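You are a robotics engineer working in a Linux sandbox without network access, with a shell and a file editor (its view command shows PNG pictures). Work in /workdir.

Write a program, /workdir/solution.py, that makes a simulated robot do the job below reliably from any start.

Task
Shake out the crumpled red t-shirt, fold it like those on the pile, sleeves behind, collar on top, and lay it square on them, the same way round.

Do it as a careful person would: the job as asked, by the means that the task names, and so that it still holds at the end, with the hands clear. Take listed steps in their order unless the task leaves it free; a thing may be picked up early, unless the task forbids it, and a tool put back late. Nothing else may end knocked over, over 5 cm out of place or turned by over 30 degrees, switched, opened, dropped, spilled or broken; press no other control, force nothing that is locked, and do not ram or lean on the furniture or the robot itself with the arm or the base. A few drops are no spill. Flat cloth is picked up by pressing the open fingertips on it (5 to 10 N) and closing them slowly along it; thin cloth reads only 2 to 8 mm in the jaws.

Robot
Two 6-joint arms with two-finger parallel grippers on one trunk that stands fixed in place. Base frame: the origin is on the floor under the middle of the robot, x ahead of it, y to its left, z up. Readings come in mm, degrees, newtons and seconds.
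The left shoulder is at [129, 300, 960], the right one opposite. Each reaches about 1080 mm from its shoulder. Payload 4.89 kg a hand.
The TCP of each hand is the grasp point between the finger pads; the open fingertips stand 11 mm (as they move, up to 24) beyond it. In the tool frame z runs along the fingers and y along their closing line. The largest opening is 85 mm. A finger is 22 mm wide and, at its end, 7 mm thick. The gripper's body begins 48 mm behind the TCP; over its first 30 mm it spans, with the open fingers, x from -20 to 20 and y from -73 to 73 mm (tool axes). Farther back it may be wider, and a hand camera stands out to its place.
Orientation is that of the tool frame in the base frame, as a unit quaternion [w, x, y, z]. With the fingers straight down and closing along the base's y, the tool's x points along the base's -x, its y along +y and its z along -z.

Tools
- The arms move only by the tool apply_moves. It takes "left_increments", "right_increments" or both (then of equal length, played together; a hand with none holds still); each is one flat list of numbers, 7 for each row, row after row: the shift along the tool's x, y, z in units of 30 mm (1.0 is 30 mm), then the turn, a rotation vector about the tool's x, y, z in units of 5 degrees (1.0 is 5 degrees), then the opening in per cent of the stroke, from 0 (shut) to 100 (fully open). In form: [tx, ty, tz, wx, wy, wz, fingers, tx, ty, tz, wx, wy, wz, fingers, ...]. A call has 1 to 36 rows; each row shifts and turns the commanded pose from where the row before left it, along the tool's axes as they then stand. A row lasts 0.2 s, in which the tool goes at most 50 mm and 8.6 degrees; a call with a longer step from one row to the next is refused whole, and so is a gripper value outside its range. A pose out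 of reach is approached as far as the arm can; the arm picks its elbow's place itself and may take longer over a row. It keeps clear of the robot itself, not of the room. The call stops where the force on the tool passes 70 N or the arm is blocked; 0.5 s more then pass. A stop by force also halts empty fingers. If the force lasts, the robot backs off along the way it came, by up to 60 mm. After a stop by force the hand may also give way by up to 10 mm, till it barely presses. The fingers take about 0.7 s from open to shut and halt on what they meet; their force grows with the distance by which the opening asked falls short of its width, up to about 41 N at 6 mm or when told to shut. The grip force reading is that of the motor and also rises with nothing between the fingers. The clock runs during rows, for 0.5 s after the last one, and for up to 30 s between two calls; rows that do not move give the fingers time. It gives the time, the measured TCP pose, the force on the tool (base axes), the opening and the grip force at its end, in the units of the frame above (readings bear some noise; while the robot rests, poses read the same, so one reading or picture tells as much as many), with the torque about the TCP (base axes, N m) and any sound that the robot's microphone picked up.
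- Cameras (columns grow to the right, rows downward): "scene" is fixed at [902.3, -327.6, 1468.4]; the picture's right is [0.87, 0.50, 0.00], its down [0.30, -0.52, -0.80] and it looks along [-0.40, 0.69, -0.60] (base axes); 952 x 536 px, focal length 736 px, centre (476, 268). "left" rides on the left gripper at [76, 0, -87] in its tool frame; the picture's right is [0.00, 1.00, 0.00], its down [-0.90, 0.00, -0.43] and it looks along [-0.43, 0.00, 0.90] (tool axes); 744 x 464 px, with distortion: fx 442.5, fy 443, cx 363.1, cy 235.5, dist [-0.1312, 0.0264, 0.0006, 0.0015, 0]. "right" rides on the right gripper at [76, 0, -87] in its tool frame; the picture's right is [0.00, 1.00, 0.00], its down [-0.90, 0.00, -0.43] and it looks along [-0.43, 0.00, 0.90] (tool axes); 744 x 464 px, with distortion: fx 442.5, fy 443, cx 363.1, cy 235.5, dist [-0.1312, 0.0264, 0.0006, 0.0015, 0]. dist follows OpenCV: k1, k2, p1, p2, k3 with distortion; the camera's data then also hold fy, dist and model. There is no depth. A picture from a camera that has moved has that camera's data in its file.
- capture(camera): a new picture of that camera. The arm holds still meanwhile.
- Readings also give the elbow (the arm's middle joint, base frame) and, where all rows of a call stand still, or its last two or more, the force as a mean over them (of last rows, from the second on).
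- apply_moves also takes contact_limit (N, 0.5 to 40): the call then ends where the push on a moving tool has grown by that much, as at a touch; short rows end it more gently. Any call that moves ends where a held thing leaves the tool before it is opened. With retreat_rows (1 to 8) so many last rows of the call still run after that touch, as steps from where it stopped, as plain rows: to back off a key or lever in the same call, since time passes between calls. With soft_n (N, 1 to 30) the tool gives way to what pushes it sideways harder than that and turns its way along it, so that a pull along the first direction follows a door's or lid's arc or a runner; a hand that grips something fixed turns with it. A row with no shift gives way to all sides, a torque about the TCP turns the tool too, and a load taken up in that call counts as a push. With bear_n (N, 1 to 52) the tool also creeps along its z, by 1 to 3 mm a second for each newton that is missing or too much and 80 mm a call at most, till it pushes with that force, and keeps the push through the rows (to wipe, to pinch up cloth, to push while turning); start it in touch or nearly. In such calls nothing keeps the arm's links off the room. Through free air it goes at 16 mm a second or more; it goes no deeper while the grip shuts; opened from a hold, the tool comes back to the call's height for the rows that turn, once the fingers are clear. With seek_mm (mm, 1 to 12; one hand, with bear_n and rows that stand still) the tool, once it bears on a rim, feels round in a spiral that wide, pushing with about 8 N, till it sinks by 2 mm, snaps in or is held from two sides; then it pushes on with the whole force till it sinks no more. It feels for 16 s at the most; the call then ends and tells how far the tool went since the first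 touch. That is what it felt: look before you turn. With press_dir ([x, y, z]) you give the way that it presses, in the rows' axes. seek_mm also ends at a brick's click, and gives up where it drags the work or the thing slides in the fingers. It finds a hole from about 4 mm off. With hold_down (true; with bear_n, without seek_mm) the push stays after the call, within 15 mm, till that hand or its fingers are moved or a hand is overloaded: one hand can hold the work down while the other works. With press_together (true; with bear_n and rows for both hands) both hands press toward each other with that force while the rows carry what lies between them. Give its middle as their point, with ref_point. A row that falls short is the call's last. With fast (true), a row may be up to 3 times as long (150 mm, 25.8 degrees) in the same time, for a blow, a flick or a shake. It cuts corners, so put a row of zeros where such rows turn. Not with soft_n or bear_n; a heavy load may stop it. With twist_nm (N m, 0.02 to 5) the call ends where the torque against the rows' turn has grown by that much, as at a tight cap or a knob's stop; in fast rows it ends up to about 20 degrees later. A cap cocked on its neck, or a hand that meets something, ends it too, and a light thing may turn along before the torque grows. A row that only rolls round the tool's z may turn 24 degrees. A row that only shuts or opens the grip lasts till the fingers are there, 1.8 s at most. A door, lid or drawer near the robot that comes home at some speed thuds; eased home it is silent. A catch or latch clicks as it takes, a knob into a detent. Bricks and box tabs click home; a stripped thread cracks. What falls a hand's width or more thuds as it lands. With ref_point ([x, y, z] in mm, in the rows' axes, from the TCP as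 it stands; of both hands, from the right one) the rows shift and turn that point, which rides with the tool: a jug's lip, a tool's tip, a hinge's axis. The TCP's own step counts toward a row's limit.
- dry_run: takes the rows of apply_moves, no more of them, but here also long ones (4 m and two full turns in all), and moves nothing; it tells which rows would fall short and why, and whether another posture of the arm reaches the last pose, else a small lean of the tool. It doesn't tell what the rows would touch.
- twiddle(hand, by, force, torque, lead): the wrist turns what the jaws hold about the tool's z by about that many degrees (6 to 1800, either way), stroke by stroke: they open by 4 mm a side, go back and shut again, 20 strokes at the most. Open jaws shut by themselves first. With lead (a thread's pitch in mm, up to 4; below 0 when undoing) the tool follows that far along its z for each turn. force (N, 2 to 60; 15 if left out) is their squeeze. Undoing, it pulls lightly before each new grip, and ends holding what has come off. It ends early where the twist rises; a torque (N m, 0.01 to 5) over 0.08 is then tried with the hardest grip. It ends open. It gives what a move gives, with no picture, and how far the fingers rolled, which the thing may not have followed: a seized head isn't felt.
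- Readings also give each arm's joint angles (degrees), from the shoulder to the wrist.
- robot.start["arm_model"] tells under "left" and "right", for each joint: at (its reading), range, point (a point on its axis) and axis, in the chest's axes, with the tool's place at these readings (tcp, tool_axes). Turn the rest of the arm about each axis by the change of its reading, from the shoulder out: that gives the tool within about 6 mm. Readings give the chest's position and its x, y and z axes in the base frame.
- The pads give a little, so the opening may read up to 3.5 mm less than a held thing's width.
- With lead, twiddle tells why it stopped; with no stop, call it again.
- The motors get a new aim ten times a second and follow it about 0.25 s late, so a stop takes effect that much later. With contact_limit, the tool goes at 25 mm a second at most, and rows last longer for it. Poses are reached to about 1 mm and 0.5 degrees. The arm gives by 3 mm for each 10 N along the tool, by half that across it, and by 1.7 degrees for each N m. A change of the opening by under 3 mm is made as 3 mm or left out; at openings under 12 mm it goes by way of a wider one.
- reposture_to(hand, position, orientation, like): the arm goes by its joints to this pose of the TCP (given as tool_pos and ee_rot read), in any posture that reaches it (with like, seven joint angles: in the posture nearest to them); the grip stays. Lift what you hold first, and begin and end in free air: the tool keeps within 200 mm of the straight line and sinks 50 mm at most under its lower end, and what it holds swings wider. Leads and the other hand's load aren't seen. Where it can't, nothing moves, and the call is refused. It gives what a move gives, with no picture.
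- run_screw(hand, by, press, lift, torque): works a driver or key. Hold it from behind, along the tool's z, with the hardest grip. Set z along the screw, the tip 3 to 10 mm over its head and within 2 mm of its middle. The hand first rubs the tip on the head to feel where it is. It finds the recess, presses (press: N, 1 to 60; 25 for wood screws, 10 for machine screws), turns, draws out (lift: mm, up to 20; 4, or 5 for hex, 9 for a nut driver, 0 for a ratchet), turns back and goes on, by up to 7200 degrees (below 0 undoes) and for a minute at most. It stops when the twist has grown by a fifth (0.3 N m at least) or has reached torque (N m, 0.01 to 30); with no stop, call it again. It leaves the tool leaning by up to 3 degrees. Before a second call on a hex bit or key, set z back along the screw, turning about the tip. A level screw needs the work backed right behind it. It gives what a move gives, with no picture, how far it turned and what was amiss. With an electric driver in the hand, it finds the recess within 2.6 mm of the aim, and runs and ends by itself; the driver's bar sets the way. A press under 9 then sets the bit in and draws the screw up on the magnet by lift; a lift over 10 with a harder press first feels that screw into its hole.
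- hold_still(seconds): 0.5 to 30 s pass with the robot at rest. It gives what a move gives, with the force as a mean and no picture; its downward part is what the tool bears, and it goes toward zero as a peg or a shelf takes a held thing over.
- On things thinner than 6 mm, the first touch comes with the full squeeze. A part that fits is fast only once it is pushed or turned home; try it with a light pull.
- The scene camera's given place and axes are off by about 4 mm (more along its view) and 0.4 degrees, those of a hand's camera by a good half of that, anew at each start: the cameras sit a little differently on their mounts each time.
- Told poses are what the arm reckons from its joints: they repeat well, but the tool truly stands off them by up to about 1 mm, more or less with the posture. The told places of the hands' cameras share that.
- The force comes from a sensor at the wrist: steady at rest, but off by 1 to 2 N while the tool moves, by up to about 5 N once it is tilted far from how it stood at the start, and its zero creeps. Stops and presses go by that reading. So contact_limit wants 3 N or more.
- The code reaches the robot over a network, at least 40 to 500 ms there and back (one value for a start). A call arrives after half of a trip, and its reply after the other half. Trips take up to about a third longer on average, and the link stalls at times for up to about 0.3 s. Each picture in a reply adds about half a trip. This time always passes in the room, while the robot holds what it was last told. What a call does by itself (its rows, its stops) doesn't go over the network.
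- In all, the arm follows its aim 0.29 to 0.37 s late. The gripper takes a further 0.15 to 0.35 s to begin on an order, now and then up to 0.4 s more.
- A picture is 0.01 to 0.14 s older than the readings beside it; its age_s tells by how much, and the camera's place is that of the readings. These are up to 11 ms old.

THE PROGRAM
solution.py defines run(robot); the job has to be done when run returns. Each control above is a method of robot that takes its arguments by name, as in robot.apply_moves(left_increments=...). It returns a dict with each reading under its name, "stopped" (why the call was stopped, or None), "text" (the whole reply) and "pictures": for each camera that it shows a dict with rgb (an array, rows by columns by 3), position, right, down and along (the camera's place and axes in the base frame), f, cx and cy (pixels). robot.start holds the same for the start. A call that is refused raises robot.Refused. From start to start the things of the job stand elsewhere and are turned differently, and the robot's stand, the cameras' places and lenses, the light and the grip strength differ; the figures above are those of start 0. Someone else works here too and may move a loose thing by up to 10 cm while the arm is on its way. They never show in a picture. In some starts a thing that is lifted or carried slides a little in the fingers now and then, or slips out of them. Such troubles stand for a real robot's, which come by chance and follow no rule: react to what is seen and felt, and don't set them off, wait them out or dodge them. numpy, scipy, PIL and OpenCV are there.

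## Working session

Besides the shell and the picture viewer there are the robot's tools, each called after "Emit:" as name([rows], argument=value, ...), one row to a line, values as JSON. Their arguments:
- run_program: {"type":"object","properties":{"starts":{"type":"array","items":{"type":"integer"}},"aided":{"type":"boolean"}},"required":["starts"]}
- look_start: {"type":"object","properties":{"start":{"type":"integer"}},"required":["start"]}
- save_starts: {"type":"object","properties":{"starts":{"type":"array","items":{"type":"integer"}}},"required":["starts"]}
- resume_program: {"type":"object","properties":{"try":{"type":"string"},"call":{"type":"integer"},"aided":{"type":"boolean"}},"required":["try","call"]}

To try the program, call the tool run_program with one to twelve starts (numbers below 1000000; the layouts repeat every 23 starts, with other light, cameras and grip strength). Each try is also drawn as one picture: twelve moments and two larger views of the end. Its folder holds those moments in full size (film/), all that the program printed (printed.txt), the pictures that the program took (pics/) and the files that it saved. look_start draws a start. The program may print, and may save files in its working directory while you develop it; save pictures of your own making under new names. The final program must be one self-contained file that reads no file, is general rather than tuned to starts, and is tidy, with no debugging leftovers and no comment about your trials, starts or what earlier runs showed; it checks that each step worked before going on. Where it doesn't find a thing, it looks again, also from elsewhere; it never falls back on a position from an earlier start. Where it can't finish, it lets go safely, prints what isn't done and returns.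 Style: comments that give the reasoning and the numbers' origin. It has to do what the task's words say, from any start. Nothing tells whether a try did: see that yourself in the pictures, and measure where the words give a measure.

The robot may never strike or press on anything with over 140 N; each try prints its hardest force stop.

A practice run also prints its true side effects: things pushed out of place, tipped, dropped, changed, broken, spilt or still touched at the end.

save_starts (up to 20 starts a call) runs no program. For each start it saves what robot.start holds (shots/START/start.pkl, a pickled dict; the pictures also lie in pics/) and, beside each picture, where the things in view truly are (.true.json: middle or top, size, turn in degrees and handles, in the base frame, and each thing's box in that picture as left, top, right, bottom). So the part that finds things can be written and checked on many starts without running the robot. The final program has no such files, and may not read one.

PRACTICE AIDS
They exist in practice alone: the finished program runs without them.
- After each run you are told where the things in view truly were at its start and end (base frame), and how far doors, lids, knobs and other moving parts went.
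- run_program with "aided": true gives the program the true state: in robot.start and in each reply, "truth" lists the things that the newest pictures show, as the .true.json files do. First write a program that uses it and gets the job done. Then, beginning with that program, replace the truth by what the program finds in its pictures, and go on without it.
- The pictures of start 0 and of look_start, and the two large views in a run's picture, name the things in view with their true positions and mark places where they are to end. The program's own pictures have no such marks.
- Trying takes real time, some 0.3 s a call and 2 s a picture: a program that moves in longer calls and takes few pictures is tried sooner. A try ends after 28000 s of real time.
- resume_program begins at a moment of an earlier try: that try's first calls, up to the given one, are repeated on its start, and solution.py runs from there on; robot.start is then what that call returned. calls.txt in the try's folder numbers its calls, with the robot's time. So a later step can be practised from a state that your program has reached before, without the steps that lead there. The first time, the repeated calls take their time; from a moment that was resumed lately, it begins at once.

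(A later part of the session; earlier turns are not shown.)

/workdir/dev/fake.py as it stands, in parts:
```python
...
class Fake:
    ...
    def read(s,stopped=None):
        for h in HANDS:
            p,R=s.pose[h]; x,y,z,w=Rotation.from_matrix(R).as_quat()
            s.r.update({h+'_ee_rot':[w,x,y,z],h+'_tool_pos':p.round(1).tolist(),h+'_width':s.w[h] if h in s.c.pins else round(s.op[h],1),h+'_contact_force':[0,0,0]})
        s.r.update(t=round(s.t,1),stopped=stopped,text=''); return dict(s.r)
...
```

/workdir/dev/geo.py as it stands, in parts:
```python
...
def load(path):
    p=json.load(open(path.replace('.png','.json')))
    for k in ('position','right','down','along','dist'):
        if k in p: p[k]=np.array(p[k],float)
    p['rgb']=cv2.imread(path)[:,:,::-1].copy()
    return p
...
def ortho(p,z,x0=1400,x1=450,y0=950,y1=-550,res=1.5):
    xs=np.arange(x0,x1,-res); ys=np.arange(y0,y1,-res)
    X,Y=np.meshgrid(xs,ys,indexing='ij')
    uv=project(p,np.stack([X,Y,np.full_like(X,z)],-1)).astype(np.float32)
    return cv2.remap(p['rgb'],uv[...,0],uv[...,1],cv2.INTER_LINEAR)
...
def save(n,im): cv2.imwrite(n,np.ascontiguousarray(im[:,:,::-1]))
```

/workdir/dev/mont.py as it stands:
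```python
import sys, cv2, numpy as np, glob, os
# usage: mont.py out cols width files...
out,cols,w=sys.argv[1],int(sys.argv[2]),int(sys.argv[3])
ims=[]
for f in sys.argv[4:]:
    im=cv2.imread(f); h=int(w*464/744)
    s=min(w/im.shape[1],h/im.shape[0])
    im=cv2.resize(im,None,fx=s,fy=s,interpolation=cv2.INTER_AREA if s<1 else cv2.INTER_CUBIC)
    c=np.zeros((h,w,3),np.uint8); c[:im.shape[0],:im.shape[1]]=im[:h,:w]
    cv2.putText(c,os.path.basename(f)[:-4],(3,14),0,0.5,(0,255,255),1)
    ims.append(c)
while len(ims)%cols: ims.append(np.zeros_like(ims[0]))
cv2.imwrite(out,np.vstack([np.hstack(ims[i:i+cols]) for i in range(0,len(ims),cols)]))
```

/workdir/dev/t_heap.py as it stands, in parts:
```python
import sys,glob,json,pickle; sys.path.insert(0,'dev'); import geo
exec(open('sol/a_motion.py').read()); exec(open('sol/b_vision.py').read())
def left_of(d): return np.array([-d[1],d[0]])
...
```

```bash
cd /workdir; ls runs/015_start3 runs/015_start3/pics | head -80; cat runs/015_start3/log.txt | cut -c1-260
```

```text
runs/015_start3:
calls.txt
film
film.png
log.txt
pics
printed.txt
solution.py

runs/015_start3/pics:
000_left.json
000_left.png
000_right.json
000_right.png
000_scene.json
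000_scene.png
002_left.json
002_left.png
003_right.json
003_right.png
012_right.json
012_right.png
022_right.json
022_right.png
042_scene.json
042_scene.png
044_scene.json
044_scene.png
048_left.json
048_left.png
049_right.json
049_right.png
061_scene.json
061_scene.png
063_scene.json
063_scene.png
068_left.json
068_left.png
069_right.json
069_right.png
082_scene.json
082_scene.png
085_scene.json
085_scene.png
087_right.json
087_right.png
092_left.json
092_left.png
093_right.json
093_right.png
{'depth': 660, 'shake': 90, 'bin': 30, 'press': 1.3, 'throw': 150, 'hemx': 440, 'half': 362, 'jin': 24, 'jop': 48, 'shake2': 80, 'drag': 0, 'hop': 48, 'thick': 4.6, 'press2': 4.0, 'extra': 25, 'shake3': 50, 'in': (82, 35)}
[1 t=2.6 r=6 n=4] survey/view L [650,301,1314] 85.2 [0,-0,0] R [630,-201,1313] 85.2 [0,-0,-0] 
  2 pic left [[894,215,742],[856,380,742],[777,263,777],[736,160,790]] [755,333,802] 0.15 843.0 [[851,133,756],[860,389,750],[716,420,758],[675,222,750]]
  3 pic right [[894,215,742],[856,380,742],[777,263,777],[736,160,790]] [755,333,802] 0.15 843.0 [[851,133,756],[860,389,750],[716,420,758],[675,222,750]]
room 588.0 1292.0 790.0 [849,-231] [660,-370] [1014,-92]
[4 t=6.2 r=57 n=7] take_first_corner/pinch L [879,208,780] 42.4 [-0,0,1] R [630,-200,1313] 85.2 [-0,-0,0] 
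[5 t=8.1 r=128 n=7] take_first_corner/pinch L [879,209,768] 42.4 [0,0,3] R [630,-200,1313] 85.2 [0,-0,0] stopped in row 7 (left hand): the force on the tool changed by as much as was asked; the commanded pose now lies on the row's line, as far along as the too
   pinch left [879,209,744] z [0,0,-100] x [-92,-39,-0]
[6 t=15.6 r=390 n=4] take_first_corner/pinch L [879,208,768] 6.0 [0,0,1] R [630,-200,1313] 85.2 [0,-0,0] 
[7 t=19.9 r=602 n=16] take_second_corner L [739,210,1608] 4.4 [0,0,-3] R [497,-28,999] 85.2 [0,0,1] 
[8 t=21.5 r=670 n=4] take_second_corner/shake L [740,210,1608] 4.4 [-0,0,-2] R [497,-28,999] 85.2 [0,0,0] 
  9 pic right [[779,214,1604],[839,197,1185],[735,270,828],[821,183,1052]] [761,165,901] 0.07 1617.0 [[791,101,1043],[848,206,1187],[725,272,841],[659,198,857]]
[10 t=23.8 r=750 n=6] take_second_corner L [740,210,1608] 4.4 [0,-0,-2] R [761,209,939] 85.2 [-0,0,0] 
[11 t=31.3 r=999 n=2] take_second_corner L [739,210,1608] 4.4 [0,0,-2] R [761,209,940] 4.0 [0,1,1] 
[12 t=34.6 r=1173 n=12] take_second_corner/carry L [690,396,1401] 4.4 [2,-3,-0] R [690,-246,1402] 4.4 [-1,2,-1] 
[13 t=36.1 r=1233 n=4] take_second_corner/shake L [689,396,1401] 4.4 [1,-3,-1] R [690,-247,1402] 4.4 [-1,2,-1] 
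[14 t=41.5 r=1416 n=22] take_second_corner/carry L [1012,398,833] 4.8 [0,-3,-0] R [1012,-246,834] 4.8 [-1,2,-1] 
[15 t=43.9 r=1496 n=5] take_second_corner/let_go L [1012,398,831] 4.4 [0,-1,-0] R [992,-244,908] 49.6 [-0,-1,-1] 
[16 t=45.7 r=1556 n=5] take_second_corner/view L [1012,399,830] 4.4 [0,-0,-0] R [621,24,1251] 85.2 [0,-0,0] 
  17 pic right [[1035,397,799],[742,147,742],[910,-215,810],[767,25,741]] [946,-252,781] 0.43 841.0 [[913,-263,790],[1031,-286,781],[1038,400,822],[735,149,752]]
B [732,145] 102.70451462610654 [742,147,742] dist 384.15973611967587
[18 t=48.1 r=1626 n=6] take_second_corner/pinch L [1012,398,832] 4.4 [0,-1,-1] R [762,140,779] 50.4 [0,-1,0] 
[19 t=50.2 r=1681 n=7] take_second_corner/pinch L [1012,398,832] 4.4 [0,-1,-1] R [763,140,764] 50.4 [-0,-1,2] stopped in row 7 (right hand): the force on the tool changed by as much as was asked; the commanded pose now lies on the row's line, as far along as t
   pinch right [763,140,740] z [0,-0,-100] x [-99,11,-0]
[20 t=56.5 r=1885 n=4] take_second_corner/pinch L [1012,398,832] 4.4 [0,-1,-1] R [763,141,767] 2.8 [1,-0,6] 
[21 t=59.1 r=1970 n=4] take_second_corner/pinch L [1012,398,832] 4.4 [0,-0,-0] R [763,140,774] 50.4 [-0,-1,-0] 
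[22 t=60.6 r=2043 n=1] take_second_corner/pinch L [1012,398,832] 4.4 [1,-1,-1] R [762,141,779] 58.4 [0,-0,-0] 
[23 t=62.9 r=2166 n=7] take_second_corner/pinch L [1012,398,832] 4.4 [0,-0,-0] R [762,141,763] 58.4 [0,-1,2] stopped in row 7 (right hand): the force on the tool changed by as much as was asked; the commanded pose now lies on the row's line, as far along as th
   pinch right [762,141,739] z [-0,0,-100] x [-99,12,0]
[24 t=69.2 r=2577 n=4] take_second_corner/pinch L [1012,398,833] 4.4 [0,-1,-1] R [763,142,767] 5.2 [-0,-0,7] 
[25 t=72.9 r=2848 n=14] shake_out L [746,351,1489] 4.4 [1,-2,-2] R [739,-8,1482] 4.8 [-0,0,-1] 
[26 t=75.4 r=2992 n=20] shake_out/tighten L [746,370,1489] 4.8 [1,-4,-1] R [739,-26,1481] 5.2 [-1,2,-1] stopped in row 10 (left hand): the force on the tool changed by as much as was asked; the commanded pose now lies on the row's line, as far along as the too
taut 393.7705699383329
[27 t=76.4 r=3035 n=1] shake_out/carry L [744,362,1488] 4.8 [1,-2,-1] R [739,-23,1482] 3.6 [-1,1,-1] 
[28 t=78.7 r=3156 n=8] shake_out/shake L [745,362,1486] 4.8 [1,-3,-2] R [740,-23,1482] 3.6 [0,1,-2] 
throw from 970
[29 t=80.7 r=3269 n=6] shake_out/carry L [946,362,1447] 4.8 [-1,-2,-1] R [945,-34,1441] 3.6 [-1,2,-0] 
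[30 t=84.3 r=3489 n=14] shake_out L [878,364,1226] 4.8 [0,-2,-1] R [878,-33,1219] 3.6 [1,3,-1] 
  31 pic scene [[918,359,1222],[889,-25,1195],[1002,-23,741],[1037,360,750]] [1057,145,742] 0.27 1239.0 [[878,-32,1199],[1076,-75,749],[1037,424,747],[881,367,1199]]
[32 t=88.2 r=3690 n=14] shake_out/carry L [441,368,798] 4.8 [1,-2,0] R [437,-16,798] 3.6 [-0,1,0] 
  33 pic scene [[452,367,758],[417,-14,781],[919,-4,741],[934,396,755]] [1040,181,742] 0.8 794.0 [[407,-14,786],[972,-77,751],[931,460,751],[406,371,779]]
[34 t=91.1 r=3815 n=5] shake_out/let_go L [440,368,879] 39.6 [0,-0,-1] R [428,-17,878] 40.4 [-0,-1,-0] 
[35 t=93.3 r=3884 n=5] fold_in_half/view L [660,368,1314] 85.2 [0,-0,-0] R [640,-30,1245] 85.2 [0,-0,0] 
  36 pic left [[570,397,514],[581,-42,539],[917,-5,741],[931,397,755]] [1038,181,742] 0.62 764.0 [[567,-48,576],[971,-77,751],[929,460,752],[570,397,514]]
  37 pic right [[570,397,514],[581,-42,539],[917,-5,741],[931,397,755]] [1038,181,742] 0.62 764.0 [[567,-48,576],[971,-77,751],[929,460,752],[570,397,514]]
body [682,179] [100,-1] 0.5252242639456199 width [446,450,450] collar 1054.0 [1045,186] [100,2] 4.750281359688832
[38 t=96.4 r=3913 n=9] fold_in_half/pinch L [698,381,779] 48.4 [0,0,0] R [689,-20,781] 48.4 [0,-0,0] 
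[39 t=98.6 r=3985 n=7] fold_in_half/pinch L [698,381,764] 48.4 [-0,0,2] R [689,-21,781] 48.4 [0,-1,1] stopped in row 7 (left hand): the force on the tool changed by as much as was asked; the commanded pose now lies on the row's line, as far along as the tool g
[40 t=100.9 r=4023 n=7] fold_in_half/pinch L [698,381,765] 48.4 [0,-0,1] R [688,-21,764] 48.4 [0,-1,2] stopped in row 7 (right hand): the force on the tool changed by as much as was asked; the commanded pose now lies on the row's line, as far along as the tool
   pinch left [698,381,740] z [0,0,-100] x [-6,-100,-0]
   pinch right [689,-21,740] z [0,0,-100] x [-10,-99,-0]
[41 t=108.8 r=4201 n=4] fold_in_half/pinch L [698,381,767] 3.6 [0,-0,4] R [688,-20,767] 5.2 [-1,-1,7] 
[42 t=111.9 r=4285 n=10] fold_in_half/pair L [759,365,1212] 3.6 [-0,-0,-1] R [751,-27,1210] 2.8 [-1,-1,-1] 
[43 t=116.2 r=4367 n=20] fold_in_half/tighten L [759,397,1212] 3.6 [-0,-2,-1] R [751,-59,1210] 2.8 [-0,2,-1] stopped in row 18 (right hand): the force on the tool changed by as much as was asked; the commanded pose now lies on the row's line, as far along as t
taut 456.3565064021955
[44 t=117.1 r=4384 n=1] fold_in_half/pair L [760,393,1212] 3.6 [0,-1,-1] R [752,-55,1211] 2.8 [-0,0,-1] 
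[45 t=119.7 r=4438 n=8] fold_in_half/shake L [759,392,1212] 3.6 [0,-1,-1] R [752,-55,1211] 2.8 [-1,-0,-1] 
  46 pic scene [[763,374,866],[747,-67,891],[771,-72,940],[787,408,976]] [828,191,864] 0.13 1206.0 [[735,-65,890],[805,-109,937],[762,452,984],[752,461,976]]
[47 t=123.1 r=4626 n=11] fold_in_half/pair L [972,-58,1198] 3.6 [-4,1,-2] R [541,-74,1211] 2.8 [2,-1,-0] 
  48 pic scene [[968,-34,866],[529,-55,892],[527,-83,938],[1014,-79,988]] [796,-89,861] 0.1 1202.0 [[498,-122,934],[998,-117,1132],[1060,-34,994],[530,-43,891]]
[49 t=128.2 r=4874 n=20] fold_in_half/pair L [984,294,778] 3.6 [-3,0,-1] R [544,277,782] 2.8 [2,-0,0] 
[50 t=130.1 r=4947 n=5] fold_in_half/let_go L [970,329,853] 30.4 [-2,0,-1] R [551,269,864] 29.6 [0,-0,1] 
[51 t=133.0 r=5017 n=6] fold_onto_pile/view L [650,320,1294] 85.2 [0,0,-0] R [630,-50,1223] 85.2 [-0,-1,0] 
  52 pic left [[976,-24,742],[593,20,667],[578,68,583],[1004,69,757]] [782,-45,742] 0.44 771.0 [[584,-26,743],[987,-24,746],[1005,296,767],[551,293,697]]
  53 pic right [[976,-24,742],[593,20,667],[578,68,583],[1004,69,757]] [782,-45,742] 0.44 771.0 [[584,-26,743],[987,-24,746],[1005,296,767],[551,293,697]]
packet [765,-58] fold [785,295] [-5,-100] 1.7722392133249516 length 364.9338204980272 collar [792,-52] [2,-100] 5.123386976718213 off 25.258016776736735
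[54 t=137.4 r=5072 n=11] fold_onto_pile/pinch L [925,252,781] 48.0 [0,0,0] R [912,-1,780] 48.4 [1,0,0] 
[55 t=139.3 r=5137 n=7] fold_onto_pile/pinch L [924,252,781] 48.0 [0,0,-0] R [912,-1,768] 48.4 [1,-0,2] stopped in row 7 (right hand): the force on the tool changed by as much as was asked; the commanded pose now lies on the row's line, as far along as the too
[56 t=141.5 r=5235 n=7] fold_onto_pile/pinch L [925,252,766] 48.4 [-0,0,2] R [912,-1,769] 48.4 [1,0,2] stopped in row 7 (left hand): the force on the tool changed by as much as was asked; the commanded pose now lies on the row's line, as far along as the tool 
   pinch right [912,7,746] z [2,34,-94] x [5,94,34]
   pinch left [925,252,743] z [0,-0,-100] x [6,100,-0]
[57 t=145.3 r=5463 n=4] fold_onto_pile/pinch L [924,252,768] 4.0 [-1,0,7] R [912,-1,770] 6.8 [-0,0,7] 
[58 t=148.2 r=5626 n=4] fold_onto_pile/pinch L [924,252,774] 48.4 [0,0,-0] R [912,-1,770] 6.8 [-1,0,7] 
[59 t=149.8 r=5677 n=1] fold_onto_pile/pinch L [923,253,779] 56.4 [0,-0,-0] R [912,-1,770] 6.8 [-1,0,7] 
[60 t=151.9 r=5743 n=7] fold_onto_pile/pinch L [924,253,765] 56.8 [-0,-0,3] R [912,-1,771] 6.4 [0,0,2] stopped in row 7 (left hand): the force on the tool changed by as much as was asked; the commanded pose now lies on the row's line, as far along as the tool 
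   pinch left [924,253,741] z [-0,0,-100] x [6,100,0]
[61 t=154.8 r=5817 n=4] fold_onto_pile/pinch L [924,253,769] 7.6 [1,-1,10] R [912,-1,771] 6.4 [0,0,2] 
[62 t=156.4 r=5867 n=4] fold_onto_pile/pair L [924,255,902] 6.8 [0,-1,-1] R [904,-2,906] 6.4 [0,0,-1] 
  63 pic scene [[898,-26,829],[585,23,742],[574,71,666],[985,113,743]] [844,-46,792] 0.37 906.0 [[915,-30,876],[969,289,839],[612,307,756],[578,22,732]]
[64 t=160.8 r=6027 n=16] fold_onto_pile/pair L [689,-126,1344] 6.4 [2,1,-1] R [930,-156,1343] 6.0 [-4,-0,-0] 
[65 t=163.2 r=6130 n=8] fold_onto_pile/shake L [689,-125,1344] 6.4 [2,1,-2] R [930,-154,1343] 6.0 [-4,0,-0] 
  66 pic scene [[982,-155,1289],[958,-192,949],[883,-217,861],[838,-117,1148]] [982,-191,1229] 0.11 1349.0 [[996,-227,1159],[985,-142,1287],[668,-100,1265],[707,-237,980]]
[67 t=167.5 r=6257 n=12] fold_onto_pile/pair L [692,-343,1088] 6.0 [-1,1,-1] R [941,-373,1098] 5.6 [-1,-0,-0] 
  68 pic right [[982,-363,1028],[953,-263,781],[889,-188,783],[833,-333,890]] [993,-385,974] 0.15 1097.0 [[662,-394,876],[1012,-408,898],[955,-251,783],[746,-240,789]]
[69 t=171.8 r=6436 n=12] fold_onto_pile/pair L [693,-89,822] 6.0 [-1,1,-1] R [940,-98,831] 4.8 [-2,-1,1] 
   end left z [7,-76,-64] x [-100,-9,-0]
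   end right z [28,-41,-87] x [-96,-13,-25]
[70 t=173.8 r=6497 n=5] fold_onto_pile/let_go L [689,-43,891] 30.0 [-2,1,-1] R [922,-73,909] 30.0 [-0,-2,0] 
[71 t=176.7 r=6505 n=6] fold_onto_pile/view L [700,149,1172] 85.2 [0,0,-0] R [661,-232,1224] 85.2 [-0,-1,0] 
  72 pic left [[979,-154,789],[953,-263,781],[891,-188,780],[826,-261,793]] [996,-212,781] 0.29 832.0 [[658,-343,818],[989,-373,793],[973,-87,791],[657,-93,814]]
  73 pic right [[979,-154,789],[953,-263,781],[891,-188,780],[826,-261,793]] [996,-212,781] 0.29 832.0 [[658,-343,818],[989,-373,793],[973,-87,791],[657,-93,814]]
```

View /workdir/runs/015_start3/film.png

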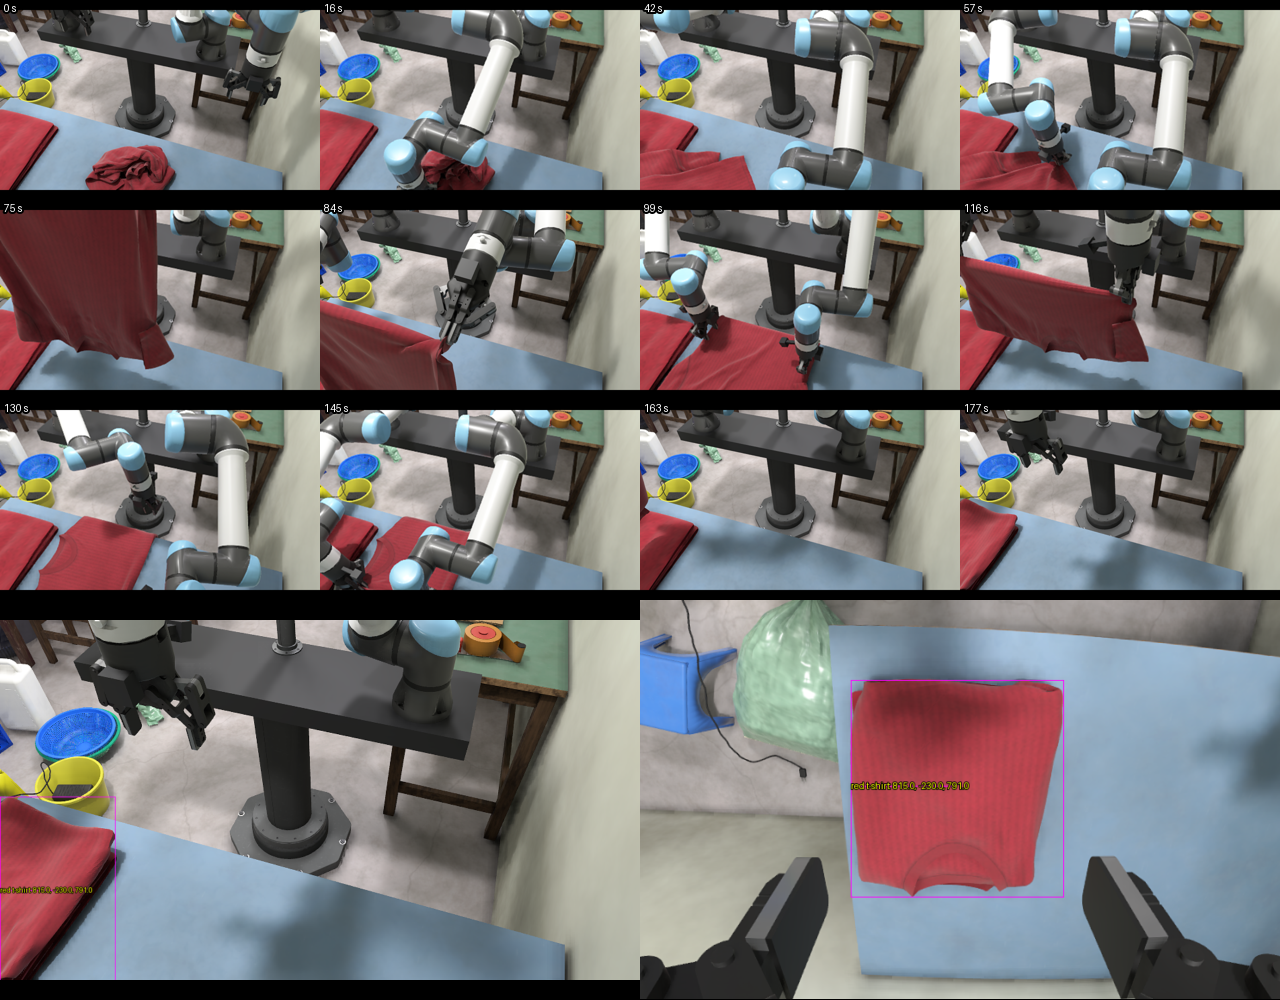

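```bash
cd /workdir; python3 dev/mont.py out/a.png 3 620 runs/015_start0/pics/050_left.png runs/015_start1/pics/042_left.png runs/015_start3/pics/048_left.png runs/015_start0/pics/051_right.png runs/015_start1/pics/043_right.png runs/015_start3/pics/049_right.png
```

```text
(no output)
```

View /workdir/out/a.png

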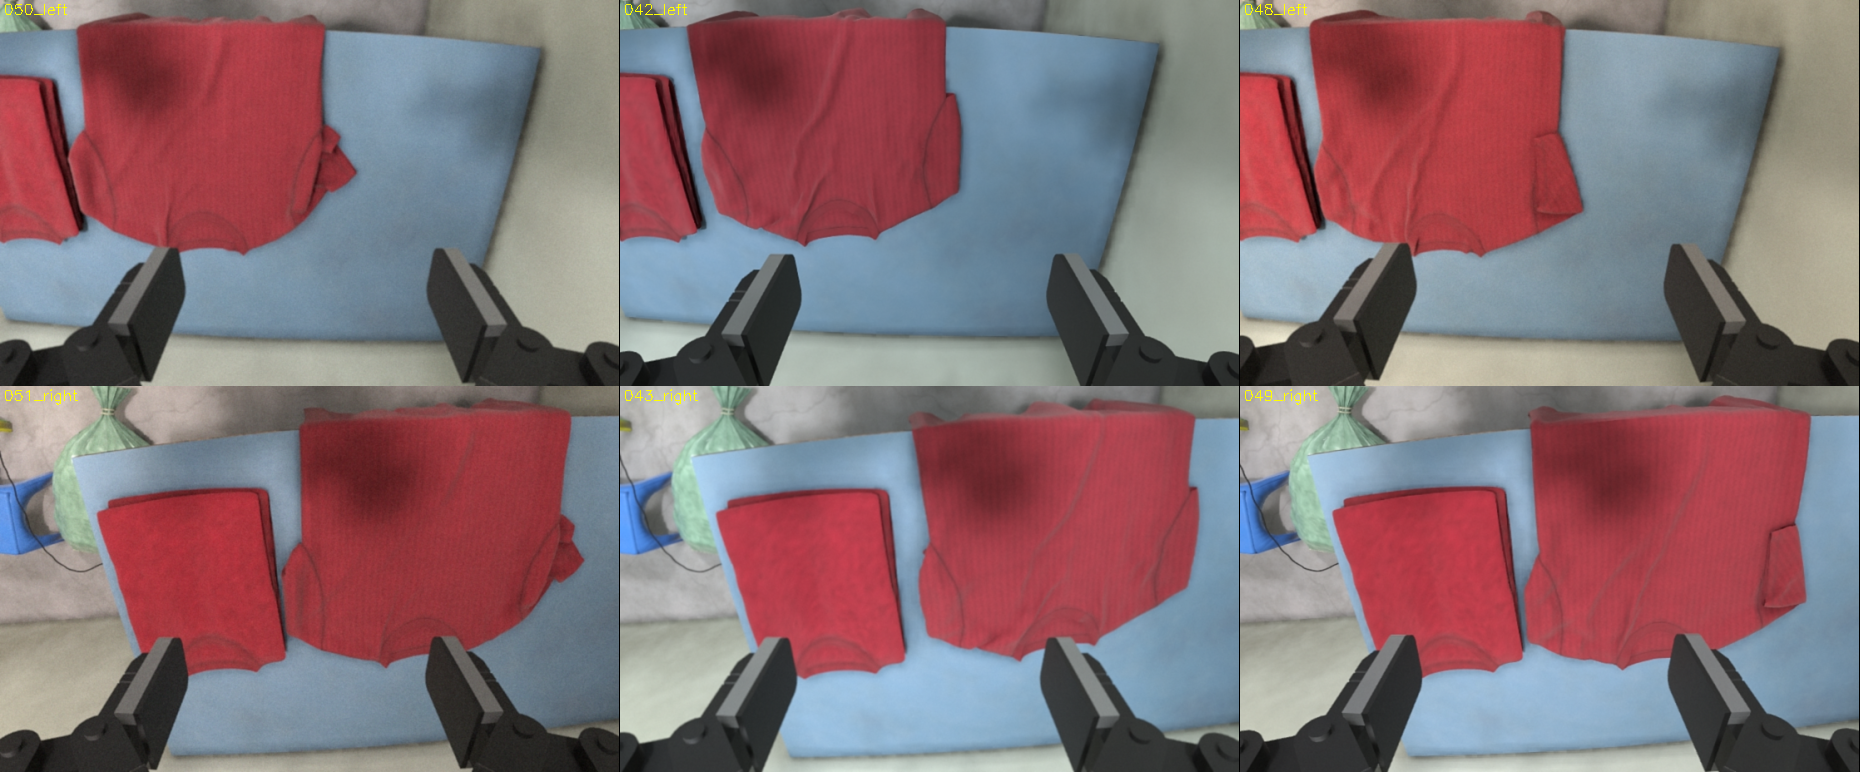

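```bash
cd /workdir; cat > dev/t_ridge.py <<'EOF'
import sys; sys.path.insert(0,'dev'); import geo
exec(open('sol/a_motion.py').read()); exec(open('sol/b_vision.py').read())
S=[('015_start0/050_left',1030,200,743),('015_start1/042_left',1030,200,743),('015_start3/048_left',1030,180,743),('015_start1/043_right',1030,200,743),
('015_start0/077_right',780,-30,748),('015_start1/062_right',780,-30,748),('015_start3/069_right',780,-30,748),('015_start3/068_left',780,-30,748),
('015_start0/096_right',980,-233,800),('015_start1/081_right',980,-283,800),('015_start3/093_right',980,-233,800),('015_start3/003_right',980,-233,779)]
out=[]
for f,x,y,z in S:
    r,n=f.split('/'); p=geo.load(f'runs/{r}/pics/{n}.png')
    im=geo.ortho(p,z,x+110,x-130,y+150,y-150,1.0).astype(np.float32)
    g=np.log(im[...,0]+im[...,1]+im[...,2]+10); d=ndimage.gaussian_filter(g,1.0)-ndimage.gaussian_filter(g,6)
    v=np.clip(128+d*1500,0,255).astype(np.uint8); v=np.dstack([v]*3).copy(); cv2.putText(v,f[4:],(2,12),0,.45,(255,255,0),1)
    out.append(v)
geo.save('out/a.png',cv2.resize(np.vstack([np.hstack(out[i:i+4]) for i in range(0,12,4)]),None,fx=1.5,fy=1.5))
EOF
python3 dev/t_ridge.py
```

```text
(no output)
```

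View /workdir/out/a.png

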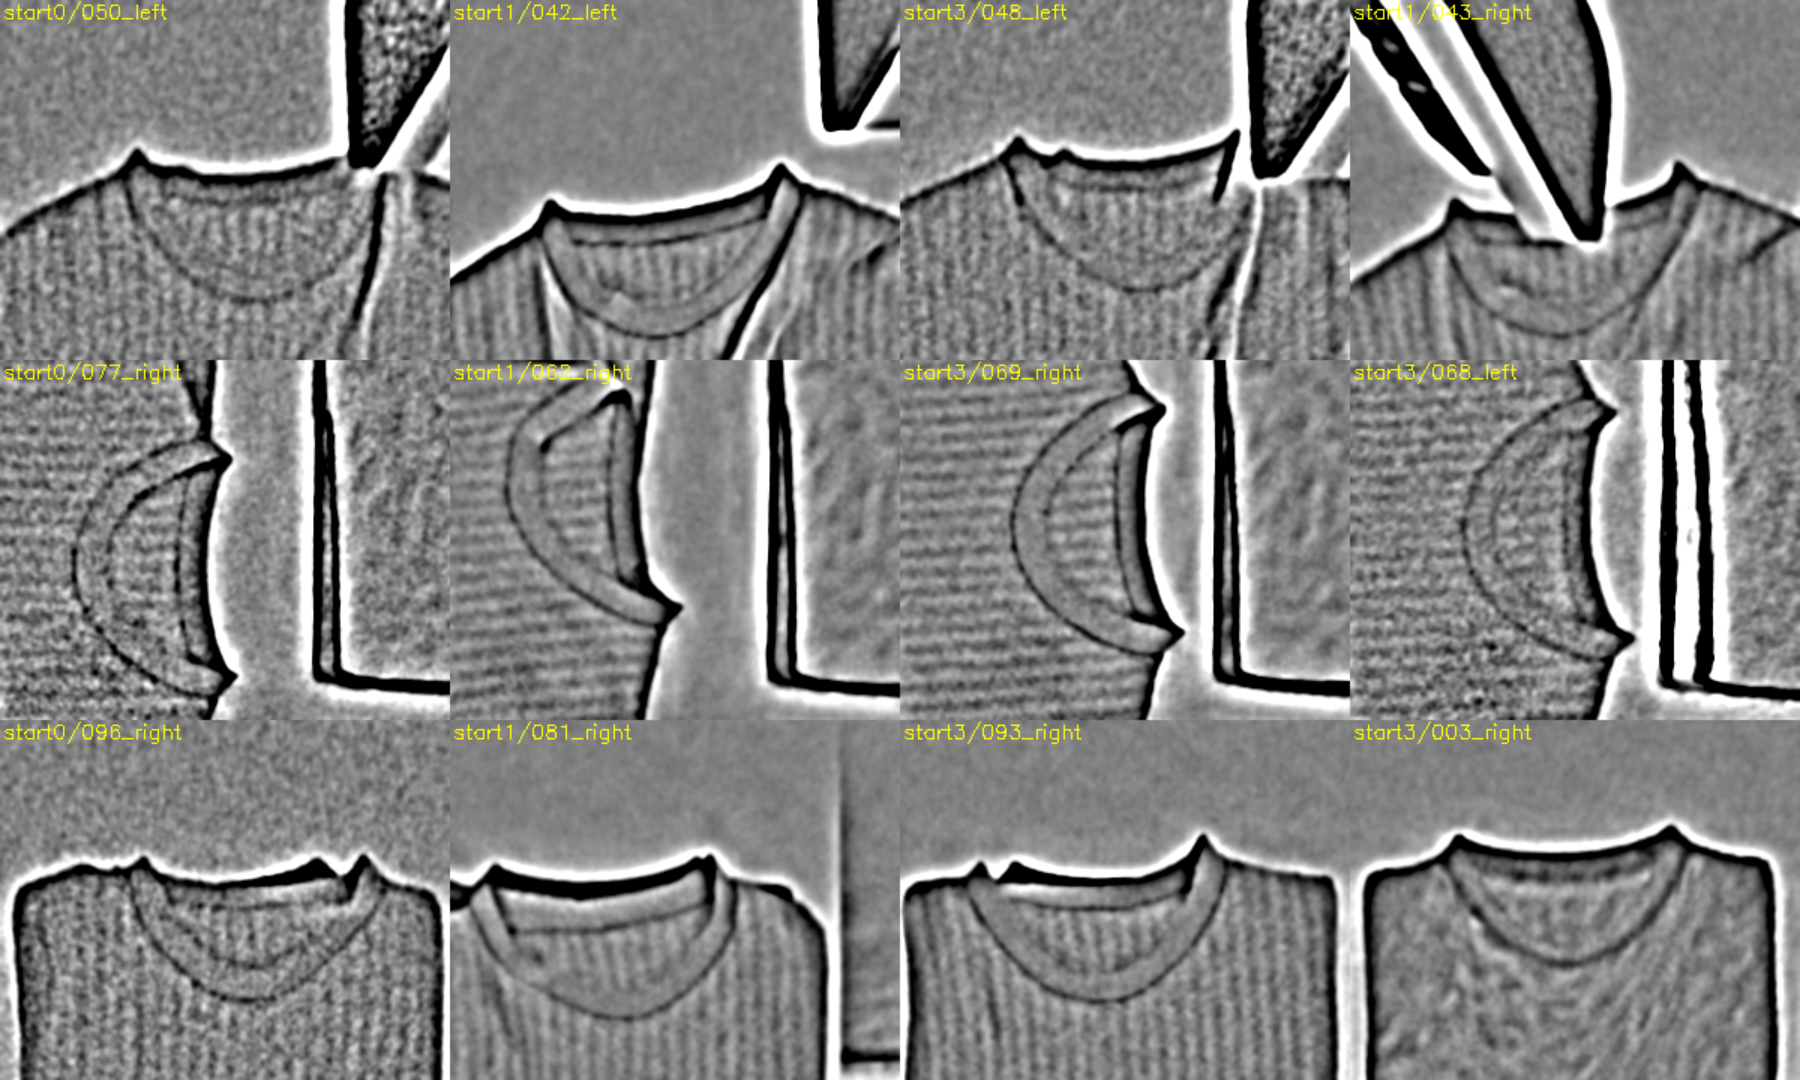

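```bash
cd /workdir; for s in 0 1 3; do echo == $s; grep -v "^\[" runs/015_start$s/log.txt | cut -c1-250 | tail -n +8; done
```

```text
== 0
B [756,138] 94.73173087308018 [765,143,742] dist 371.17327443440183
   pinch right [787,136,741] z [17,-2,-98] x [-98,13,-17]
   pinch right [786,136,739] z [17,-2,-98] x [-98,13,-18]
taut 389.1060955760123
throw from 970
  31 pic scene [[916,359,1229],[887,-26,1201],[964,-34,741],[944,428,746]] [1106,141,742] 0.3 1242.0 [[879,-31,1200],[1038,-110,744],[1040,342,750],[896,422,746]]
  33 pic scene [[460,365,763],[419,-17,785],[900,-17,741],[869,459,749]] [1036,180,742] 0.79 795.0 [[408,-16,785],[968,-76,751],[986,348,747],[403,366,776]]
  36 pic left [[578,398,500],[569,-16,520],[892,-20,741],[863,461,750]] [1030,180,742] 0.6 772.0 [[560,-22,517],[945,-87,752],[979,349,748],[566,393,499]]
  37 pic right [[578,398,500],[569,-16,520],[892,-20,741],[863,461,750]] [1030,180,742] 0.6 772.0 [[560,-22,517],[945,-87,752],[979,349,748],[566,393,499]]
body [659,186] [100,-1] 0.9343921502483454 width [428,432,444] collar 1048.0 [1035,195] [100,0] 5.04985221129434
   pinch left [695,383,740] z [-0,0,-100] x [-7,-100,-0]
   pinch right [678,-7,741] z [0,1,-100] x [-8,-100,-1]
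   pinch right [677,-6,739] z [-0,0,-100] x [-7,-100,-0]
taut 450.36978500215093
  50 pic scene [[739,376,857],[733,-61,886],[722,-90,974],[727,399,976]] [784,159,875] 0.09 1208.0 [[724,-115,975],[770,-117,971],[785,432,965],[714,396,987]]
  52 pic scene [[978,-33,859],[540,-54,884],[503,-72,967],[1006,-37,987]] [765,-79,877] 0.1 1208.0 [[481,-124,966],[1048,-81,981],[1001,-24,997],[492,-78,977]]
  56 pic left [[981,-24,742],[612,17,683],[575,121,561],[1008,125,741]] [752,-18,744] 0.44 762.0 [[581,6,741],[981,-24,742],[1003,308,753],[537,293,700]]
  57 pic right [[981,-24,742],[612,17,683],[575,121,561],[1008,125,741]] [752,-18,744] 0.44 762.0 [[581,6,741],[981,-24,742],[1003,308,753],[537,293,700]]
packet [765,-48] fold [776,311] [-2,-100] 1.6313764805313609 length 338.5268765908632 collar [738,-22] [6,-100] 5.679277185832198 off -32.72742749936413
   pinch right [916,50,745] z [10,32,-94] x [26,90,34]
   pinch left [917,275,742] z [0,0,-100] x [3,100,0]
  63 pic scene [[925,-16,819],[579,13,724],[570,115,630],[966,134,741]] [814,-18,769] 0.37 899.0 [[578,11,737],[935,-14,828],[954,311,829],[582,314,754]]
  66 pic scene [[1006,-171,1278],[981,-170,927],[858,-203,829],[877,-127,1165]] [981,-213,1186] 0.09 1342.0 [[724,-235,957],[994,-238,1112],[1008,-163,1288],[689,-113,1257]]
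  68 pic right [[1003,-353,1026],[967,-261,781],[861,-169,782],[870,-341,916]] [988,-399,943] 0.16 1104.0 [[1005,-410,865],[969,-252,787],[723,-229,781],[676,-399,951]]
   end left z [7,-76,-64] x [-100,-10,-0]
   end right z [28,-41,-87] x [-96,-13,-25]
  72 pic left [[1000,-154,781],[967,-261,781],[861,-168,780],[866,-248,788]] [996,-254,783] 0.28 833.0 [[657,-351,802],[988,-379,785],[991,-105,791],[674,-98,811]]
  73 pic right [[1000,-154,781],[967,-261,781],[861,-168,780],[866,-248,788]] [996,-254,783] 0.28 833.0 [[657,-351,802],[988,-379,785],[991,-105,791],[674,-98,811]]
== 1
B [703,221] 104.25923855975054 [726,222,753] dist 362.09260719246953
   pinch right [730,210,740] z [16,-5,-99] x [-94,28,-17]
taut 395.2066022529897
throw from 970
  27 pic scene [[919,354,1228],[891,-31,1212],[992,-30,741],[956,337,741]] [1114,155,742] 0.29 1241.0 [[882,-36,1228],[1069,-74,752],[1023,409,747],[872,360,1193]]
  29 pic scene [[423,354,769],[394,-24,783],[884,7,741],[841,368,742]] [1009,202,742] 0.8 798.0 [[386,-31,785],[953,-46,756],[893,450,750],[370,363,791]]
  32 pic left [[565,379,456],[567,-46,509],[883,7,741],[837,368,741]] [1005,204,742] 0.57 768.0 [[575,-56,510],[952,-44,756],[890,450,750],[580,406,715]]
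  33 pic right [[565,379,456],[567,-46,509],[883,7,741],[837,368,741]] [1005,204,742] 0.57 768.0 [[575,-56,510],[952,-44,756],[890,450,750],[580,406,715]]
body [656,183] [100,7] 1.3411170407284771 width [446,448,468] collar 1028.0 [1010,192] [98,19] 4.8616861820951645
   pinch left [678,390,740] z [0,0,-100] x [-6,-100,-0]
   pinch right [656,-19,740] z [-0,-0,-100] x [-7,-100,0]
taut 477.60574602268537
  41 pic scene [[744,347,837],[709,-74,901],[764,-72,925],[756,424,992]] [770,198,868] 0.1 1203.0 [[714,-86,901],[821,-74,921],[797,443,995],[732,410,1003]]
  43 pic scene [[947,-46,837],[519,-35,899],[530,-89,925],[1026,-61,997]] [800,-82,867] 0.11 1201.0 [[531,-147,922],[1060,-92,999],[1049,-69,1009],[509,-43,899]]
  47 pic left [[949,-22,742],[597,58,639],[563,85,602],[1019,151,741]] [787,-5,746] 0.44 774.0 [[584,10,739],[949,-22,742],[1007,318,762],[554,329,694]]
  48 pic right [[949,-22,742],[597,58,639],[563,85,602],[1019,151,741]] [787,-5,746] 0.44 774.0 [[584,10,739],[949,-22,742],[1007,318,762],[554,329,694]]
packet [765,-26] fold [795,322] [-3,-100] 1.5300709978277773 length 353.6913434425337 collar [860,-19] [-2,-100] 5.134579759277976 off 74.19982279229316
   pinch right [929,44,745] z [14,48,-87] x [25,83,50]
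   pinch left [934,282,739] z [-0,-0,-100] x [3,100,-0]
  54 pic scene [[937,-9,892],[587,60,703],[560,86,685],[934,177,741]] [852,-2,798] 0.37 907.0 [[937,-9,892],[967,321,864],[589,330,751],[578,54,740]]
  57 pic scene [[983,-188,1328],[933,-173,878],[857,-232,850],[825,-130,1156]] [962,-205,1209] 0.1 1345.0 [[716,-256,943],[962,-244,1141],[942,-139,1317],[657,-140,1311]]
  59 pic right [[990,-384,1094],[929,-208,784],[864,-209,784],[809,-331,907]] [971,-391,971] 0.15 1101.0 [[983,-417,897],[929,-208,784],[696,-279,796],[663,-389,1061]]
   end left z [7,-76,-64] x [-100,-9,-0]
   end right z [28,-41,-87] x [-96,-12,-25]
  63 pic left [[993,-103,781],[929,-208,780],[864,-209,784],[800,-275,803]] [983,-232,787] 0.28 830.0 [[655,-356,807],[963,-386,780],[992,-94,790],[653,-110,810]]
  64 pic right [[993,-103,781],[929,-208,780],[864,-209,784],[800,-275,803]] [983,-232,787] 0.28 830.0 [[655,-356,807],[963,-386,780],[992,-94,790],[653,-110,810]]
== 3
B [732,145] 102.70451462610654 [742,147,742] dist 384.15973611967587
   pinch right [763,140,740] z [0,-0,-100] x [-99,11,-0]
   pinch right [762,141,739] z [-0,0,-100] x [-99,12,0]
taut 393.7705699383329
throw from 970
  31 pic scene [[918,359,1222],[889,-25,1195],[1002,-23,741],[1037,360,750]] [1057,145,742] 0.27 1239.0 [[878,-32,1199],[1076,-75,749],[1037,424,747],[881,367,1199]]
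  33 pic scene [[452,367,758],[417,-14,781],[919,-4,741],[934,396,755]] [1040,181,742] 0.8 794.0 [[407,-14,786],[972,-77,751],[931,460,751],[406,371,779]]
  36 pic left [[570,397,514],[581,-42,539],[917,-5,741],[931,397,755]] [1038,181,742] 0.62 764.0 [[567,-48,576],[971,-77,751],[929,460,752],[570,397,514]]
  37 pic right [[570,397,514],[581,-42,539],[917,-5,741],[931,397,755]] [1038,181,742] 0.62 764.0 [[567,-48,576],[971,-77,751],[929,460,752],[570,397,514]]
body [682,179] [100,-1] 0.5252242639456199 width [446,450,450] collar 1054.0 [1045,186] [100,2] 4.750281359688832
   pinch left [698,381,740] z [0,0,-100] x [-6,-100,-0]
   pinch right [689,-21,740] z [0,0,-100] x [-10,-99,-0]
taut 456.3565064021955
  46 pic scene [[763,374,866],[747,-67,891],[771,-72,940],[787,408,976]] [828,191,864] 0.13 1206.0 [[735,-65,890],[805,-109,937],[762,452,984],[752,461,976]]
  48 pic scene [[968,-34,866],[529,-55,892],[527,-83,938],[1014,-79,988]] [796,-89,861] 0.1 1202.0 [[498,-122,934],[998,-117,1132],[1060,-34,994],[530,-43,891]]
  52 pic left [[976,-24,742],[593,20,667],[578,68,583],[1004,69,757]] [782,-45,742] 0.44 771.0 [[584,-26,743],[987,-24,746],[1005,296,767],[551,293,697]]
  53 pic right [[976,-24,742],[593,20,667],[578,68,583],[1004,69,757]] [782,-45,742] 0.44 771.0 [[584,-26,743],[987,-24,746],[1005,296,767],[551,293,697]]
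packet [765,-58] fold [785,295] [-5,-100] 1.7722392133249516 length 364.9338204980272 collar [792,-52] [2,-100] 5.123386976718213 off 25.258016776736735
   pinch right [912,7,746] z [2,34,-94] x [5,94,34]
   pinch left [925,252,743] z [0,-0,-100] x [6,100,-0]
   pinch left [924,253,741] z [-0,0,-100] x [6,100,0]
  63 pic scene [[898,-26,829],[585,23,742],[574,71,666],[985,113,743]] [844,-46,792] 0.37 906.0 [[915,-30,876],[969,289,839],[612,307,756],[578,22,732]]
  66 pic scene [[982,-155,1289],[958,-192,949],[883,-217,861],[838,-117,1148]] [982,-191,1229] 0.11 1349.0 [[996,-227,1159],[985,-142,1287],[668,-100,1265],[707,-237,980]]
  68 pic right [[982,-363,1028],[953,-263,781],[889,-188,783],[833,-333,890]] [993,-385,974] 0.15 1097.0 [[662,-394,876],[1012,-408,898],[955,-251,783],[746,-240,789]]
   end left z [7,-76,-64] x [-100,-9,-0]
   end right z [28,-41,-87] x [-96,-13,-25]
  72 pic left [[979,-154,789],[953,-263,781],[891,-188,780],[826,-261,793]] [996,-212,781] 0.29 832.0 [[658,-343,818],[989,-373,793],[973,-87,791],[657,-93,814]]
  73 pic right [[979,-154,789],[953,-263,781],[891,-188,780],[826,-261,793]] [996,-212,781] 0.29 832.0 [[658,-343,818],[989,-373,793],[973,-87,791],[657,-93,814]]
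```

```bash
cd /workdir; python3 dev/o.py out/a.png 1.25 3 runs/015_start0/pics/050_left.png:560:1120:-130:560 runs/015_start1/pics/042_left.png:560:1120:-180:510 runs/015_start3/pics/048_left.png:560:1120:-130:560 runs/015_start0/pics/077_right.png:520:1080:-200:490:748 runs/015_start1/pics/062_right.png:520:1080:-200:490:748 runs/015_start3/pics/069_right.png:520:1080:-200:490:748
```

```text
(no output)
```

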